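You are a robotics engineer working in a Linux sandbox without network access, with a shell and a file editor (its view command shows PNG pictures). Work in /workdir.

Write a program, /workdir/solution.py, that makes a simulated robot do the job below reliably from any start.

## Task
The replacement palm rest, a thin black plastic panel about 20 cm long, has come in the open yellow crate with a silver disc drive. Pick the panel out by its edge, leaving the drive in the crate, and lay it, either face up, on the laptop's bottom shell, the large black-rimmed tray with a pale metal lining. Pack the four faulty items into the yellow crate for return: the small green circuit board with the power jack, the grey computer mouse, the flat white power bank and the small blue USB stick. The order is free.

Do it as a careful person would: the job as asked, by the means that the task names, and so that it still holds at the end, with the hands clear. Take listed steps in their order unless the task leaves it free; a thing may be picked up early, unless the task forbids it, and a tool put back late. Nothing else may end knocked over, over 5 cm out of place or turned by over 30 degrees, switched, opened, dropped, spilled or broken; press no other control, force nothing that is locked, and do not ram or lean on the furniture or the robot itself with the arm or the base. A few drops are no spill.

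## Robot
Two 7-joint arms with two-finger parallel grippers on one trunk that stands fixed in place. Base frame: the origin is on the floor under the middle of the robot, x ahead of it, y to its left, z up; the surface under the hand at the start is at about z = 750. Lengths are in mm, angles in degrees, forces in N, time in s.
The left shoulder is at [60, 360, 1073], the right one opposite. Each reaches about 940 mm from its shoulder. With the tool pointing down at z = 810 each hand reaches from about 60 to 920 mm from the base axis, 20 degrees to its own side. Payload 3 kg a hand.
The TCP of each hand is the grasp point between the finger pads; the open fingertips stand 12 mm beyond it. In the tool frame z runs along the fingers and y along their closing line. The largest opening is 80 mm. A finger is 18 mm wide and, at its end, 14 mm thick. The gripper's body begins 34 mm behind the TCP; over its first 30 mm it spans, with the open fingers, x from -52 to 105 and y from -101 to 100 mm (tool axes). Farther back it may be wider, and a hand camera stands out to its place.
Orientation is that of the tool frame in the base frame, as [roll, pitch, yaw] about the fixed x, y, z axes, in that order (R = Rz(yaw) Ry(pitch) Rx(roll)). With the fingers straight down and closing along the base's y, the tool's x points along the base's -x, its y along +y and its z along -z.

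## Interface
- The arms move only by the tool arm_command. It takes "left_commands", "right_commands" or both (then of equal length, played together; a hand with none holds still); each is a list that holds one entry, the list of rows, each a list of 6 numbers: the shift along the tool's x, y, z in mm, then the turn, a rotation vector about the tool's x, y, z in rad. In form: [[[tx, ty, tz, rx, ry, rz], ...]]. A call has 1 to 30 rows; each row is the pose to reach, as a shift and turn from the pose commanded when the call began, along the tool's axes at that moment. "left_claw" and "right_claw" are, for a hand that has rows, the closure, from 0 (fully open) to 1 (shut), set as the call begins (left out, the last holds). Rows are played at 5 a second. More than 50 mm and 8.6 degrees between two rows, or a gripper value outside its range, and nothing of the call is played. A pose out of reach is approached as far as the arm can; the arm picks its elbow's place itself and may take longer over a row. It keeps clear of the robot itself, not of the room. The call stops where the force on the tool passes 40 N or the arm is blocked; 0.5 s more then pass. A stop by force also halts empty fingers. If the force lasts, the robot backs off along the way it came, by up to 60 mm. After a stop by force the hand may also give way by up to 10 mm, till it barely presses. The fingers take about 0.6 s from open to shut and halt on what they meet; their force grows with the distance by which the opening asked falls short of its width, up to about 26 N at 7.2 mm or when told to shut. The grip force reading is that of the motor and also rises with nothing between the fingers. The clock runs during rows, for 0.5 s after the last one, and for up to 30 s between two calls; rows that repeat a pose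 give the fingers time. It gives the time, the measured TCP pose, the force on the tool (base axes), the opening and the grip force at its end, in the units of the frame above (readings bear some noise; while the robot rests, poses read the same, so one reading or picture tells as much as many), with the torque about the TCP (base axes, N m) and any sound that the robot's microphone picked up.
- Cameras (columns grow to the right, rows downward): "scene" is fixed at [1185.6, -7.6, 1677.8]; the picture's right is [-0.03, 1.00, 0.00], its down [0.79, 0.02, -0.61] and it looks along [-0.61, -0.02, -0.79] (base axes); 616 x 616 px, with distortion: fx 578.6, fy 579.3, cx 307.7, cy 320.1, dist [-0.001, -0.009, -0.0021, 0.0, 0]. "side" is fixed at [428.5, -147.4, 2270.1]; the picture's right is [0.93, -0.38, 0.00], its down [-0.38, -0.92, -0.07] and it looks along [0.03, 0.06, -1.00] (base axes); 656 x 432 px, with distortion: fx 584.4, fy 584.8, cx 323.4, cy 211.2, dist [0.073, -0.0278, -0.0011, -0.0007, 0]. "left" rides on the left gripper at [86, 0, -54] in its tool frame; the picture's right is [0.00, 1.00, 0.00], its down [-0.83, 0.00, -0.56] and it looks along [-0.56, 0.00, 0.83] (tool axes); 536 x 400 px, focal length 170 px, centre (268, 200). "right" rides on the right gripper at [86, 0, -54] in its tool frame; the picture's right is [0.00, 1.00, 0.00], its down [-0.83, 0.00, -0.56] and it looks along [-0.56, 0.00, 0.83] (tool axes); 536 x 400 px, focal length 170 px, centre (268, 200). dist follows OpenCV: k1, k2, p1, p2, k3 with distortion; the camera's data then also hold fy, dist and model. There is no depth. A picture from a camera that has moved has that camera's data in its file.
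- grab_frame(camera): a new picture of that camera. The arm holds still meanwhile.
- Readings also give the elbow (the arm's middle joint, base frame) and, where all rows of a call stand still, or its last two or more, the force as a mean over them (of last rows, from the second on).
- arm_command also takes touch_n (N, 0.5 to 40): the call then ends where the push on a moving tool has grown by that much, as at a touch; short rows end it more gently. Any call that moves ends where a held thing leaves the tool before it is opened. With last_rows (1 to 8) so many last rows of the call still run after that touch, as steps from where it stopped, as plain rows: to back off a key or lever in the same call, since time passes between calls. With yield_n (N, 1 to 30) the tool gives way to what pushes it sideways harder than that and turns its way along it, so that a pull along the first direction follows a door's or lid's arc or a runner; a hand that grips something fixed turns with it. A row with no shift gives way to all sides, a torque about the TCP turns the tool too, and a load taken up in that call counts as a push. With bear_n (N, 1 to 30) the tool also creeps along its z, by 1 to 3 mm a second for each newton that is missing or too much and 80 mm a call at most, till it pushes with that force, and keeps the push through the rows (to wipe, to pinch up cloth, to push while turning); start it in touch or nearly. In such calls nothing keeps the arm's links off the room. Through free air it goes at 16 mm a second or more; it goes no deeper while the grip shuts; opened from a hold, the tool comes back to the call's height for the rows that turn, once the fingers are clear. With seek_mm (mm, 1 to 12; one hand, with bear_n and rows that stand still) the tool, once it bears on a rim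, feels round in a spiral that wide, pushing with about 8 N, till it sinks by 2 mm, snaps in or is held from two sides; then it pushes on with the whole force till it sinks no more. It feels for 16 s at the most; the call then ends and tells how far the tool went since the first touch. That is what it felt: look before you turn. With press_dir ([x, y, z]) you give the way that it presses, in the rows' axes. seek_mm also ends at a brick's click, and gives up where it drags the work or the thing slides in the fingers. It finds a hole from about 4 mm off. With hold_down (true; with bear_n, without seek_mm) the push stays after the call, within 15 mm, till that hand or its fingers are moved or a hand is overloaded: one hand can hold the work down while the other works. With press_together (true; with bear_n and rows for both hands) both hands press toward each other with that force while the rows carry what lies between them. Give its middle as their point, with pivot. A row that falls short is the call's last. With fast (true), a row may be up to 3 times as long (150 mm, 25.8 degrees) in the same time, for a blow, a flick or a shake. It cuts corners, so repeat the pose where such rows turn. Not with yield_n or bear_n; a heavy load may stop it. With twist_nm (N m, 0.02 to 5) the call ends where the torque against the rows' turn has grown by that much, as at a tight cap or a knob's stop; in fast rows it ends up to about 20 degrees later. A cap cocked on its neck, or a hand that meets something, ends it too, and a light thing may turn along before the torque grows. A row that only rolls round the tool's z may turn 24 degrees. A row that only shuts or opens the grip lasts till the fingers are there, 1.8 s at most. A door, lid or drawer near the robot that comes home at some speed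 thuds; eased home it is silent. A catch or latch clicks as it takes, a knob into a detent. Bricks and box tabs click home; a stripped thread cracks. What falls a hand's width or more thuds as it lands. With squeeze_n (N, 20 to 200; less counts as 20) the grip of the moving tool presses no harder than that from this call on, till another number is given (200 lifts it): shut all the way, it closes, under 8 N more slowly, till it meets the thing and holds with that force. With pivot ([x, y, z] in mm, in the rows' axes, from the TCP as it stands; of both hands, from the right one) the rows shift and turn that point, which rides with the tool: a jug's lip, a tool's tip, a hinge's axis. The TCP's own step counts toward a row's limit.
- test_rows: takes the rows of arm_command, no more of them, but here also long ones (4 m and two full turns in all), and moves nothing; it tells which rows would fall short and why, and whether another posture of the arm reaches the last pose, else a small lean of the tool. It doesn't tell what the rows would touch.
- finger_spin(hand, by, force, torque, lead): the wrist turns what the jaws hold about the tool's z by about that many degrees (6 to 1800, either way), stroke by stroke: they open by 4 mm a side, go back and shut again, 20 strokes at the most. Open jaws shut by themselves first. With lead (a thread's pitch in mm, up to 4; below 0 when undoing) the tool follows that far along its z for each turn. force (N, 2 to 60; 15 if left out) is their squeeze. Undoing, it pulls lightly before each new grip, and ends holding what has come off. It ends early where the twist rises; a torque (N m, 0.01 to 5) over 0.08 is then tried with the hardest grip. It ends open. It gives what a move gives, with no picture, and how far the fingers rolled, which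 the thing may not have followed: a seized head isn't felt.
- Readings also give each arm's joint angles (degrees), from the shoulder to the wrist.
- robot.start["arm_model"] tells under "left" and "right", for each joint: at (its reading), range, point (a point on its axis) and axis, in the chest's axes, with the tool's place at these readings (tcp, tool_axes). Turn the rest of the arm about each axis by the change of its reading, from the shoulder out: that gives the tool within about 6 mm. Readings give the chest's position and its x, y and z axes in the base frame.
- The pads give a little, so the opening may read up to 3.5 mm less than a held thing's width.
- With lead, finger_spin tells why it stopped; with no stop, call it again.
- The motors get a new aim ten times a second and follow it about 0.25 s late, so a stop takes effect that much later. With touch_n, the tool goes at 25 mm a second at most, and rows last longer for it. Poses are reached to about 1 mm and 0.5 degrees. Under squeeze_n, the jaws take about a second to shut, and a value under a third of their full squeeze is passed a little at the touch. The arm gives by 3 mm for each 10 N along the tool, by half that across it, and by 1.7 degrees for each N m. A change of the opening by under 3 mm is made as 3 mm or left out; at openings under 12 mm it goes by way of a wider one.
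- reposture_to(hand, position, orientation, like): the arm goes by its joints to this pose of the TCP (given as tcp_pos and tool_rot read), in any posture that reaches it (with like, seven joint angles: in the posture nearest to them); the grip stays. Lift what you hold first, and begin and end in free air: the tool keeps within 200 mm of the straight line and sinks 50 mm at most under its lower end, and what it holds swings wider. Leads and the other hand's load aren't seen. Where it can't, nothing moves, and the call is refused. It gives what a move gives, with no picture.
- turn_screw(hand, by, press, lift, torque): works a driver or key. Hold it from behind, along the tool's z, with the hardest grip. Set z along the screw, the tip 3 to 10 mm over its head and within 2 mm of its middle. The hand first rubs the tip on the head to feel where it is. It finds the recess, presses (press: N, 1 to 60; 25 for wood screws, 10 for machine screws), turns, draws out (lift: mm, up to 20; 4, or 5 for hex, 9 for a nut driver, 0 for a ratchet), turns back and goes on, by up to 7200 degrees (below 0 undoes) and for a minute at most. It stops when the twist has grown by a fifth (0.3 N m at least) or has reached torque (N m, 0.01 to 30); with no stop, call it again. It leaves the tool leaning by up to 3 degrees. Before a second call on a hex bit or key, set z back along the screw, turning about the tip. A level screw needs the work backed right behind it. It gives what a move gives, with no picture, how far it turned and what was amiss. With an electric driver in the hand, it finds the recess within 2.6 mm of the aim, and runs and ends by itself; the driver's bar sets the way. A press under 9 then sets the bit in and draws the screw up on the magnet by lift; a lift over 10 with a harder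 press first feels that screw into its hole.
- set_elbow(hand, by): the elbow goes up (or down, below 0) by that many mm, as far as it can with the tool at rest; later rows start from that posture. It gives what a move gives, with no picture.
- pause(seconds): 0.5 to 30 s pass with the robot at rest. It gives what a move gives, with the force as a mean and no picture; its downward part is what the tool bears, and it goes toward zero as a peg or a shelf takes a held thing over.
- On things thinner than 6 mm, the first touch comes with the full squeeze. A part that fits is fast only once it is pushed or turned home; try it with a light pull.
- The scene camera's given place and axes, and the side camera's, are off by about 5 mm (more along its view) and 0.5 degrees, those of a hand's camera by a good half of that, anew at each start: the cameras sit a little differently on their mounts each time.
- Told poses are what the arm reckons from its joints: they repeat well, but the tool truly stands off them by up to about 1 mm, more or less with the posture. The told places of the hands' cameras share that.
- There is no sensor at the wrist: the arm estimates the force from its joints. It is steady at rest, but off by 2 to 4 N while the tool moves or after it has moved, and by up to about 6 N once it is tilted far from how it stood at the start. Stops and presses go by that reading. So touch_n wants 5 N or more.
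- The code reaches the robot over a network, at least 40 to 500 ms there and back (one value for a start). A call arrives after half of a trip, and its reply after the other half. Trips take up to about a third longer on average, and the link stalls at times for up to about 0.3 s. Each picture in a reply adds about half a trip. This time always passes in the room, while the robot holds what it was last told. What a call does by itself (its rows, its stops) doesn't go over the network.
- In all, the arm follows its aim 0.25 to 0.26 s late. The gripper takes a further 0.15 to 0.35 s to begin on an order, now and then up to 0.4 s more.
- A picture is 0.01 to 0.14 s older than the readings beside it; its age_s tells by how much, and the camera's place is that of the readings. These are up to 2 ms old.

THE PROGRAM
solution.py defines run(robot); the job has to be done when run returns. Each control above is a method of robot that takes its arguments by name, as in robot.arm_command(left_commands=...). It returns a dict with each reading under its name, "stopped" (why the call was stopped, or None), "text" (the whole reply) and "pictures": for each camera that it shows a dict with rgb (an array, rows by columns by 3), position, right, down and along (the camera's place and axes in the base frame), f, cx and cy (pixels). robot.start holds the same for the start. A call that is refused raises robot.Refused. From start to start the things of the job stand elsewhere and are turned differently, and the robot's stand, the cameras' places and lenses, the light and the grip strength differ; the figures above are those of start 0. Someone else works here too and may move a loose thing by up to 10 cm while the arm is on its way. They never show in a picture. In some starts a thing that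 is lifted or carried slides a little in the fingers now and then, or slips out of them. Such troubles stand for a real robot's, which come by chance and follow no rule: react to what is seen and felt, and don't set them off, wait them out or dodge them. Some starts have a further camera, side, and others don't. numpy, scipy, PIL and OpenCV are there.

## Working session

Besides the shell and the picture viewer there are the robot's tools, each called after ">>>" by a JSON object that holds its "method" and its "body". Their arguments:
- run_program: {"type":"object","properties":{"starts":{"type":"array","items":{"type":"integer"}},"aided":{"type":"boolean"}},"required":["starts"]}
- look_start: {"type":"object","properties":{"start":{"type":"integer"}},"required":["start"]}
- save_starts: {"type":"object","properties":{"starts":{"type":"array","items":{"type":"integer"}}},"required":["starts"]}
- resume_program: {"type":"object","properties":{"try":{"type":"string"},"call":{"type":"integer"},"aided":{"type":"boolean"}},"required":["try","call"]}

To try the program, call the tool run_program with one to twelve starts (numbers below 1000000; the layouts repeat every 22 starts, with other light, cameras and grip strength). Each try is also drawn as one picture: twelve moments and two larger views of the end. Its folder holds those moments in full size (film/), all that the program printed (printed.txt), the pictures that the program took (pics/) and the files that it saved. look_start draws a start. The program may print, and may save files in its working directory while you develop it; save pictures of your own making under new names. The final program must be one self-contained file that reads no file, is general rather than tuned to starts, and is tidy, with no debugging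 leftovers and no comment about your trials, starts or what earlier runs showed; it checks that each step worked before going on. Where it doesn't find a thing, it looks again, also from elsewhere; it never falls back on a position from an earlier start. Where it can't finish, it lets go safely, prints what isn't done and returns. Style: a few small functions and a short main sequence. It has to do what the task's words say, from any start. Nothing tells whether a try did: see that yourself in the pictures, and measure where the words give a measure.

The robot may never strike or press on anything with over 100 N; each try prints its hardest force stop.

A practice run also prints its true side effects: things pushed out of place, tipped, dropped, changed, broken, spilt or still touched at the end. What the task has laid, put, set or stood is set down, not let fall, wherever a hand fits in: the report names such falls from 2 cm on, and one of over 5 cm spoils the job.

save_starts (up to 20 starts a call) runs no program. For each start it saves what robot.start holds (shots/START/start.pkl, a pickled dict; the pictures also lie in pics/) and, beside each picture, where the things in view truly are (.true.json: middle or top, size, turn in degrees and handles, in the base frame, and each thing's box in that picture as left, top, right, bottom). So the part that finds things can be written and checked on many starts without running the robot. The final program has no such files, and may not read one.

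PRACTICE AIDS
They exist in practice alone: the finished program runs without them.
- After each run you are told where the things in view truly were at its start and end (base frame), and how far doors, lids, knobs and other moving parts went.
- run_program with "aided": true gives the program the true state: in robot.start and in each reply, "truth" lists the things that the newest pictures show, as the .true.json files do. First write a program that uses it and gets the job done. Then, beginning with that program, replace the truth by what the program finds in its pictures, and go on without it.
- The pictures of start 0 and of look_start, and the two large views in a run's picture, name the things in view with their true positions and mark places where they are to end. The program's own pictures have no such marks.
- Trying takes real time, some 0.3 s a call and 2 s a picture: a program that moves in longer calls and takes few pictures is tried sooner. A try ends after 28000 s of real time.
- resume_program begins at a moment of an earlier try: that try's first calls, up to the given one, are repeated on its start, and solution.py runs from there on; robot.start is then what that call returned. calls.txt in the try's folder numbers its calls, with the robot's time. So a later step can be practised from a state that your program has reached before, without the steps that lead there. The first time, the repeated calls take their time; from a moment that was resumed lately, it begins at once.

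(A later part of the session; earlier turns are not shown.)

>>> {"method": "run_program", "body": {"starts": [50,62,57,66,72,84,79,88], "aided": true}}

```text
start 50: the program ran to its end; ended at 112 s after 45 calls; force stops 0; side effects: palm rest is still touched; picture: runs/068_start50/film.png
truly, at the start (base frame, mm): palm rest middle [410.0, 0.0, 881.0], turned -180.0 degrees; laptop bottom shell middle [781.0, 33.0, 775.0], turned 90.0 degrees; power bank middle [541.0, 528.0, 758.0], turned -171.0 degrees; parts bin middle [454.0, 16.0, 812.0], turned -99.0 degrees; power jack board middle [387.0, 185.0, 757.0], turned 10.0 degrees; computer mouse middle [405.0, -365.0, 769.0], turned 15.0 degrees; usb stick middle [529.0, 174.0, 754.0], turned 112.0 degrees; tweezers leg middle [602.0, 303.0, 754.0], turned to -0.0 degrees (shut 0.0, open 6.0); tweezers middle [608.0, 306.0, 754.0], turned 90.0 degrees; soldering iron cord middle [782.0, -227.0, 777.0]; soldering iron plug middle [665.0, -420.0, 807.0], turned 90.0 degrees; disc drive tray middle [402.0, -19.0, 889.0], slid to 0.0 (shut 0.0, open 95.0); disc drive middle [406.0, -8.0, 890.0], turned -173.0 degrees; steel parts dish middle [680.0, 350.0, 759.0], turned 86.0 degrees; small plastic cup middle [650.0, 530.0, 772.0], turned 90.0 degrees; display hinge rail middle [841.0, -165.0, 754.0], turned 177.0 degrees
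truly, at the end (base frame, mm): palm rest middle [429.0, -38.0, 1008.0], turned 168.0 degrees; laptop bottom shell middle [781.0, 33.0, 775.0], turned 90.0 degrees; power bank middle [541.0, 528.0, 758.0], turned -171.0 degrees; parts bin middle [454.0, 13.0, 812.0], turned -100.0 degrees; power jack board middle [387.0, 185.0, 757.0], turned 10.0 degrees; computer mouse middle [405.0, -365.0, 769.0], turned 15.0 degrees; usb stick middle [529.0, 174.0, 754.0], turned 112.0 degrees; disc drive tray middle [446.0, 7.0, 759.0], slid to 0.0 (shut 0.0, open 95.0); disc drive middle [453.0, 16.0, 760.0], turned 170.0 degrees
truly, parts that move: tweezers leg turns from 0 (shut) to 6 (open) degrees: -0 at the start, -0 to -0 on the way, -0 at the end; disc drive tray slides from 0 (shut) to 95 (open) mm: 0 at the start, 0 to 0 on the way, 0 at the end; bit case lid turns from 0 (shut) to 180 (open) degrees: 180 at the start, 180 to 180 on the way, 180 at the end; bench socket switch turns from -14 (shut) to 14 (open) degrees: -14 at the start, -14 to -14 on the way, -14 at the end; disc drive eject button slides from 0 (shut) to 2 (open) mm: -0 at the start, -0 to -0 on the way, -0 at the end
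edge 1 right [ -0.  -90.3]

start 62: the program ran to its end; ended at 109 s after 46 calls; force stops 0; side effects: palm rest is still touched; picture: runs/068_start62/film.png
truly, at the start (base frame, mm): palm rest middle [410.0, -50.0, 881.0], turned 180.0 degrees; laptop bottom shell middle [781.0, -17.0, 775.0], turned 90.0 degrees; power bank middle [541.0, 380.0, 758.0], turned -89.0 degrees; parts bin middle [475.0, -33.0, 812.0], turned 62.0 degrees; power jack board middle [360.0, 170.0, 757.0], turned 66.0 degrees; computer mouse middle [472.0, -254.0, 769.0], turned -68.0 degrees; usb stick middle [459.0, 185.0, 754.0], turned -81.0 degrees; disc drive eject button middle [427.0, -123.0, 890.0], slid to -0.0 (shut 0.0, open 2.0); disc drive tray middle [402.0, -69.0, 889.0], slid to 0.0 (shut 0.0, open 95.0); disc drive middle [406.0, -58.0, 890.0], turned -173.0 degrees; tweezers leg middle [602.0, 253.0, 754.0], turned to -0.0 degrees (shut 0.0, open 6.0); tweezers middle [608.0, 256.0, 754.0], turned 90.0 degrees; soldering iron plug middle [665.0, -470.0, 807.0], turned 90.0 degrees; soldering iron cord middle [782.0, -277.0, 777.0]; steel parts dish middle [680.0, 300.0, 759.0], turned 86.0 degrees; small plastic cup middle [650.0, 480.0, 772.0], turned 90.0 degrees
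truly, at the end (base frame, mm): palm rest middle [430.0, -74.0, 1007.0], turned 150.0 degrees; laptop bottom shell middle [781.0, -17.0, 775.0], turned 90.0 degrees; power bank middle [541.0, 380.0, 758.0], turned -89.0 degrees; parts bin middle [474.0, -36.0, 812.0], turned 63.0 degrees; power jack board middle [360.0, 170.0, 757.0], turned 66.0 degrees; computer mouse middle [472.0, -254.0, 769.0], turned -68.0 degrees; usb stick middle [459.0, 185.0, 754.0], turned -81.0 degrees; disc drive tray middle [461.0, -37.0, 759.0], slid to 0.0 (shut 0.0, open 95.0); disc drive middle [470.0, -30.0, 760.0], turned 153.0 degrees
truly, parts that move: disc drive eject button slides from 0 (shut) to 2 (open) mm: -0 at the start, -0 to -0 on the way, -0 at the end; disc drive tray slides from 0 (shut) to 95 (open) mm: 0 at the start, 0 to 0 on the way, 0 at the end; tweezers leg turns from 0 (shut) to 6 (open) degrees: -0 at the start, -0 to -0 on the way, -0 at the end; bench socket switch turns from -14 (shut) to 14 (open) degrees: -14 at the start, -14 to -14 on the way, -14 at the end
edge 1 right [-75.  -90.3]

start 57: the program ran to its end; ended at 104 s after 46 calls; force stops 0; side effects: palm rest is still touched; picture: runs/068_start57/film.png
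truly, at the start (base frame, mm): palm rest middle [360.0, -50.0, 881.0], turned -180.0 degrees; laptop bottom shell middle [731.0, -17.0, 775.0], turned 90.0 degrees; power bank middle [442.0, 369.0, 758.0], turned 77.0 degrees; parts bin middle [380.0, -6.0, 812.0], turned 118.0 degrees; power jack board middle [305.0, 261.0, 757.0], turned -90.0 degrees; computer mouse middle [413.0, -518.0, 769.0], turned -95.0 degrees; usb stick middle [484.0, 212.0, 754.0], turned 171.0 degrees; disc drive eject button middle [377.0, -123.0, 890.0], slid to -0.0 (shut 0.0, open 2.0); disc drive tray middle [352.0, -69.0, 889.0], slid to 0.0 (shut 0.0, open 95.0); disc drive middle [356.0, -58.0, 890.0], turned -173.0 degrees; tweezers leg middle [552.0, 253.0, 754.0], turned to -0.0 degrees (shut 0.0, open 6.0); tweezers middle [558.0, 256.0, 754.0], turned 90.0 degrees; steel parts dish middle [630.0, 300.0, 759.0], turned 86.0 degrees; small plastic cup middle [600.0, 480.0, 772.0], turned 90.0 degrees; modem card middle [778.0, 265.0, 754.0], turned 78.0 degrees; laptop speaker middle [783.0, 224.0, 756.0], turned 105.0 degrees
truly, at the end (base frame, mm): palm rest middle [389.0, -68.0, 1008.0], turned -155.0 degrees; laptop bottom shell middle [731.0, -17.0, 775.0], turned 90.0 degrees; power bank middle [442.0, 369.0, 758.0], turned 77.0 degrees; parts bin middle [382.0, -6.0, 812.0], turned 117.0 degrees; power jack board middle [305.0, 261.0, 757.0], turned -90.0 degrees; computer mouse middle [413.0, -518.0, 769.0], turned -95.0 degrees; usb stick middle [484.0, 212.0, 754.0], turned 171.0 degrees; disc drive tray middle [371.0, -20.0, 759.0], slid to 0.0 (shut 0.0, open 95.0); disc drive middle [371.0, -9.0, 760.0], turned -153.0 degrees
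truly, parts that move: disc drive eject button slides from 0 (shut) to 2 (open) mm: -0 at the start, -0 to -0 on the way, -0 at the end; disc drive tray slides from 0 (shut) to 95 (open) mm: 0 at the start, 0 to 0 on the way, 0 at the end; tweezers leg turns from 0 (shut) to 6 (open) degrees: -0 at the start, -0 to -0 on the way, -0 at the end; bit case lid turns from 0 (shut) to 180 (open) degrees: 180 at the start, 180 to 180 on the way, 180 at the end; bench socket switch turns from -14 (shut) to 14 (open) degrees: -14 at the start, -14 to -14 on the way, -14 at the end
edge 1 right [ 30.  -90.3]

start 66: the program ran to its end; ended at 120 s after 46 calls; force stops 0; side effects: palm rest is still touched; picture: runs/068_start66/film.png
truly, at the start (base frame, mm): palm rest middle [460.0, -50.0, 881.0], turned 180.0 degrees; laptop bottom shell middle [831.0, -17.0, 775.0], turned 90.0 degrees; power bank middle [554.0, 332.0, 758.0], turned -73.0 degrees; parts bin middle [524.0, -16.0, 812.0], turned -130.0 degrees; power jack board middle [392.0, 188.0, 757.0], turned 86.0 degrees; computer mouse middle [456.0, -447.0, 769.0], turned -24.0 degrees; usb stick middle [561.0, 195.0, 754.0], turned 17.0 degrees; disc drive tray middle [452.0, -69.0, 889.0], slid to 0.0 (shut 0.0, open 95.0); disc drive middle [456.0, -58.0, 890.0], turned -173.0 degrees; tweezers leg middle [652.0, 253.0, 754.0], turned to -0.0 degrees (shut 0.0, open 6.0); tweezers middle [658.0, 256.0, 754.0], turned 90.0 degrees; steel parts dish middle [730.0, 300.0, 759.0], turned 86.0 degrees; small plastic cup middle [700.0, 480.0, 772.0], turned 90.0 degrees; soldering iron plug middle [715.0, -470.0, 807.0], turned 90.0 degrees; soldering iron cord middle [832.0,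 -277.0, 777.0]; foam swab middle [718.0, 534.0, 753.0], turned 1.0 degrees
truly, at the end (base frame, mm): palm rest middle [472.0, -47.0, 1008.0], turned 137.0 degrees; laptop bottom shell middle [831.0, -17.0, 775.0], turned 90.0 degrees; power bank middle [554.0, 332.0, 758.0], turned -73.0 degrees; parts bin middle [523.0, -17.0, 812.0], turned -130.0 degrees; power jack board middle [392.0, 188.0, 757.0], turned 86.0 degrees; computer mouse middle [456.0, -447.0, 769.0], turned -24.0 degrees; usb stick middle [561.0, 195.0, 754.0], turned 17.0 degrees; disc drive tray middle [506.0, -12.0, 759.0], slid to 0.0 (shut 0.0, open 95.0); disc drive middle [516.0, -7.0, 760.0], turned 140.0 degrees
truly, parts that move: disc drive tray slides from 0 (shut) to 95 (open) mm: 0 at the start, 0 to 0 on the way, 0 at the end; tweezers leg turns from 0 (shut) to 6 (open) degrees: -0 at the start, -0 to -0 on the way, -0 at the end; bit case lid turns from 0 (shut) to 180 (open) degrees: 180 at the start, 180 to 180 on the way, 180 at the end; disc drive eject button slides from 0 (shut) to 2 (open) mm: -0 at the start, -0 to -0 on the way, -0 at the end
edge 1 right [-75.  -90.3]

start 72: the program ran to its end; ended at 113 s after 45 calls; force stops 0; side effects: palm rest is still touched; picture: runs/068_start72/film.png
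truly, at the start (base frame, mm): palm rest middle [410.0, 0.0, 881.0], turned -180.0 degrees; laptop bottom shell middle [781.0, 33.0, 775.0], turned 90.0 degrees; power bank middle [541.0, 528.0, 758.0], turned -171.0 degrees; parts bin middle [454.0, 16.0, 812.0], turned -99.0 degrees; power jack board middle [387.0, 185.0, 757.0], turned 10.0 degrees; computer mouse middle [405.0, -365.0, 769.0], turned 15.0 degrees; usb stick middle [529.0, 174.0, 754.0], turned 112.0 degrees; disc drive middle [406.0, -8.0, 890.0], turned -173.0 degrees; disc drive tray middle [402.0, -19.0, 889.0], slid to 0.0 (shut 0.0, open 95.0); tweezers leg middle [602.0, 303.0, 754.0], turned to -0.0 degrees (shut 0.0, open 6.0); tweezers middle [608.0, 306.0, 754.0], turned 90.0 degrees; steel parts dish middle [680.0, 350.0, 759.0], turned 86.0 degrees
truly, at the end (base frame, mm): palm rest middle [424.0, -38.0, 1009.0], turned 168.0 degrees; laptop bottom shell middle [781.0, 33.0, 775.0], turned 90.0 degrees; power bank middle [541.0, 528.0, 758.0], turned -171.0 degrees; parts bin middle [454.0, 13.0, 812.0], turned -100.0 degrees; power jack board middle [387.0, 185.0, 757.0], turned 10.0 degrees; computer mouse middle [405.0, -365.0, 769.0], turned 15.0 degrees; usb stick middle [529.0, 174.0, 754.0], turned 112.0 degrees; disc drive tray middle [439.0, 7.0, 759.0], slid to 0.0 (shut 0.0, open 95.0); disc drive middle [446.0, 17.0, 760.0], turned 170.0 degrees
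truly, parts that move: disc drive tray slides from 0 (shut) to 95 (open) mm: 0 at the start, 0 to 0 on the way, 0 at the end; tweezers leg turns from 0 (shut) to 6 (open) degrees: -0 at the start, -0 to -0 on the way, -0 at the end; bit case lid turns from 0 (shut) to 180 (open) degrees: 180 at the start, 180 to 180 on the way, 180 at the end; bench socket switch turns from -14 (shut) to 14 (open) degrees: -14 at the start, -14 to -14 on the way, -14 at the end; disc drive eject button slides from 0 (shut) to 2 (open) mm: -0 at the start, -0 to -0 on the way, -0 at the end
edge 1 right [ 15.  -90.3]

start 84: the program ran to its end; ended at 112 s after 45 calls; force stops 0; side effects: palm rest is still touched; picture: runs/068_start84/film.png
truly, at the start (base frame, mm): palm rest middle [410.0, -50.0, 881.0], turned 180.0 degrees; laptop bottom shell middle [781.0, -17.0, 775.0], turned 90.0 degrees; power bank middle [541.0, 380.0, 758.0], turned -89.0 degrees; parts bin middle [475.0, -33.0, 812.0], turned 63.0 degrees; power jack board middle [360.0, 170.0, 757.0], turned 66.0 degrees; computer mouse middle [472.0, -254.0, 769.0], turned -68.0 degrees; usb stick middle [459.0, 185.0, 754.0], turned -81.0 degrees; disc drive middle [406.0, -58.0, 890.0], turned -173.0 degrees; disc drive tray middle [402.0, -69.0, 889.0], slid to 0.0 (shut 0.0, open 95.0); tweezers leg middle [602.0, 253.0, 754.0], turned to -0.0 degrees (shut 0.0, open 6.0); steel parts dish middle [680.0, 300.0, 759.0], turned 86.0 degrees; small plastic cup middle [650.0, 480.0, 772.0], turned 90.0 degrees; tweezers middle [608.0, 256.0, 754.0], turned 90.0 degrees; foam swab middle [668.0, 534.0, 753.0], turned 1.0 degrees; soldering iron cord middle [782.0, -277.0, 777.0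]; laptop display middle [796.0, -31.0, 758.0], turned 90.0 degrees
truly, at the end (base frame, mm): palm rest middle [446.0, -86.0, 1007.0], turned 150.0 degrees; laptop bottom shell middle [781.0, -17.0, 775.0], turned 90.0 degrees; power bank middle [541.0, 380.0, 758.0], turned -89.0 degrees; parts bin middle [475.0, -39.0, 812.0], turned 62.0 degrees; power jack board middle [360.0, 170.0, 757.0], turned 66.0 degrees; computer mouse middle [472.0, -254.0, 769.0], turned -68.0 degrees; usb stick middle [459.0, 185.0, 754.0], turned -81.0 degrees; disc drive tray middle [472.0, -46.0, 759.0], slid to 0.0 (shut 0.0, open 95.0); disc drive middle [481.0, -39.0, 760.0], turned 152.0 degrees
truly, parts that move: disc drive tray slides from 0 (shut) to 95 (open) mm: 0 at the start, 0 to 0 on the way, 0 at the end; tweezers leg turns from 0 (shut) to 6 (open) degrees: -0 at the start, -0 to -0 on the way, -0 at the end; multimeter dial turns from 0 (shut) to 120 (open) degrees: 0 at the start, 0 to 0 on the way, 0 at the end; bit case lid turns from 0 (shut) to 180 (open) degrees: 180 at the start, 180 to 180 on the way, 180 at the end; bench socket switch turns from -14 (shut) to 14 (open) degrees: -14 at the start, -14 to -14 on the way, -14 at the end
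edge 1 right [-75.  -90.3]

start 79: the program ran to its end; ended at 115 s after 45 calls; force stops 0; side effects: palm rest is still touched; picture: runs/068_start79/film.png
truly, at the start (base frame, mm): palm rest middle [360.0, -50.0, 881.0], turned -180.0 degrees; laptop bottom shell middle [731.0, -17.0, 775.0], turned 90.0 degrees; power bank middle [442.0, 369.0, 758.0], turned 77.0 degrees; parts bin middle [380.0, -6.0, 812.0], turned 118.0 degrees; power jack board middle [305.0, 261.0, 757.0], turned -90.0 degrees; computer mouse middle [413.0, -518.0, 769.0], turned -95.0 degrees; usb stick middle [484.0, 212.0, 754.0], turned 171.0 degrees; disc drive tray middle [352.0, -69.0, 889.0], slid to 0.0 (shut 0.0, open 95.0); disc drive middle [356.0, -58.0, 890.0], turned -173.0 degrees; tweezers leg middle [552.0, 253.0, 754.0], turned to -0.0 degrees (shut 0.0, open 6.0); tweezers middle [558.0, 256.0, 754.0], turned 90.0 degrees; steel parts dish middle [630.0, 300.0, 759.0], turned 86.0 degrees; small plastic cup middle [600.0, 480.0, 772.0], turned 90.0 degrees
truly, at the end (base frame, mm): palm rest middle [391.0, -65.0, 1009.0], turned -154.0 degrees; laptop bottom shell middle [731.0, -17.0, 775.0], turned 90.0 degrees; power bank middle [442.0, 369.0, 758.0], turned 77.0 degrees; parts bin middle [382.0, -8.0, 812.0], turned 118.0 degrees; power jack board middle [305.0, 261.0, 757.0], turned -90.0 degrees; computer mouse middle [413.0, -518.0, 769.0], turned -95.0 degrees; usb stick middle [484.0, 212.0, 754.0], turned 171.0 degrees; disc drive tray middle [376.0, -19.0, 759.0], slid to 0.0 (shut 0.0, open 95.0); disc drive middle [375.0, -8.0, 760.0], turned -152.0 degrees
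truly, parts that move: disc drive tray slides from 0 (shut) to 95 (open) mm: 0 at the start, 0 to 0 on the way, 0 at the end; tweezers leg turns from 0 (shut) to 6 (open) degrees: -0 at the start, -0 to -0 on the way, -0 at the end; bit case lid turns from 0 (shut) to 180 (open) degrees: 180 at the start, 180 to 180 on the way, 180 at the end; bench socket switch turns from -14 (shut) to 14 (open) degrees: -14 at the start, -14 to -14 on the way, -14 at the end
edge 1 right [ 45.  -90.3]

start 88: the program ran to its end; ended at 133 s after 46 calls; force stops 0; side effects: palm rest is still touched; picture: runs/068_start88/film.png
truly, at the start (base frame, mm): palm rest middle [460.0, -50.0, 881.0], turned 180.0 degrees; laptop bottom shell middle [831.0, -17.0, 775.0], turned 90.0 degrees; power bank middle [554.0, 332.0, 758.0], turned -73.0 degrees; parts bin middle [524.0, -16.0, 812.0], turned -130.0 degrees; power jack board middle [392.0, 188.0, 757.0], turned 86.0 degrees; computer mouse middle [456.0, -447.0, 769.0], turned -24.0 degrees; usb stick middle [561.0, 195.0, 754.0], turned 17.0 degrees; disc drive tray middle [452.0, -69.0, 889.0], slid to 0.0 (shut 0.0, open 95.0); disc drive middle [456.0, -58.0, 890.0], turned -173.0 degrees; tweezers leg middle [652.0, 253.0, 754.0], turned to -0.0 degrees (shut 0.0, open 6.0); tweezers middle [658.0, 256.0, 754.0], turned 90.0 degrees
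truly, at the end (base frame, mm): palm rest middle [471.0, -47.0, 1008.0], turned 137.0 degrees; laptop bottom shell middle [831.0, -17.0, 775.0], turned 90.0 degrees; power bank middle [554.0, 332.0, 758.0], turned -73.0 degrees; parts bin middle [523.0, -18.0, 812.0], turned -131.0 degrees; power jack board middle [392.0, 188.0, 757.0], turned 86.0 degrees; computer mouse middle [456.0, -447.0, 769.0], turned -24.0 degrees; usb stick middle [561.0, 195.0, 754.0], turned 17.0 degrees; disc drive tray middle [506.0, -13.0, 759.0], slid to 0.0 (shut 0.0, open 95.0); disc drive middle [516.0, -8.0, 760.0], turned 139.0 degrees
truly, parts that move: disc drive tray slides from 0 (shut) to 95 (open) mm: 0 at the start, 0 to 0 on the way, 0 at the end; tweezers leg turns from 0 (shut) to 6 (open) degrees: -0 at the start, -0 to -0 on the way, -0 at the end; bit case lid turns from 0 (shut) to 180 (open) degrees: 180 at the start, 180 to 180 on the way, 180 at the end; disc drive eject button slides from 0 (shut) to 2 (open) mm: -0 at the start, -0 to -0 on the way, -0 at the end; bench socket switch turns from -14 (shut) to 14 (open) degrees: -14 at the start, -14 to -14 on the way, -14 at the end
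edge 1 right [ 60.  -90.3]
```

```bash
cd /workdir; ./mk src/*.py; cp solution.py /tmp/final_069.py; rm -rf /tmp/src_069; cp -r src /tmp/src_069; python3 -c "import solution"; grep -n "open(\|truth\|pickle\|_print\|log(" solution.py; python3 -m pyflakes solution.py 2>&1 | head; grep -n "#" solution.py | grep -v -- "-----"; wc solution.py
```

```text
python3.13: No module named pyflakes
185:# Crate axes: x across, y toward the back wall, origin under its middle on the bench.
193:# Panel axes: origin in the middle of the plain face; the other face has lips along -x and +y.
494:DOWN = spin(Y, 180)  # fingers down, closing along y, the camera toward -x
779:# A frame on each edge of the panel, x pointing out and z out of the lipped face; then the same from the plain face.
780:# Along the first stands a row of clips, which the drive can't slide over.
783:# The cost of letting the drive slide off over each edge: best sideways, where its eject button meets nothing.
785:# Across the crate, height and tilt of the panel's lower edge, as the drive is eased down the far wall to the floor.
786:# Drawing back from under it, the panel nudges the near rim, so that the drive doesn't stay wedged upright in the corner.
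788:# Between these tilts the drive begins to slide; they are passed slowly, so that it meets the wall gently.
790:# A pose on the ramp that first shoves the foot of a drive that already stands in the crate to the far wall.
792:# The strips between the panel's window and its edges that the fingers can span: direction, middle and width.
 1357  9975 75656 solution.py
```

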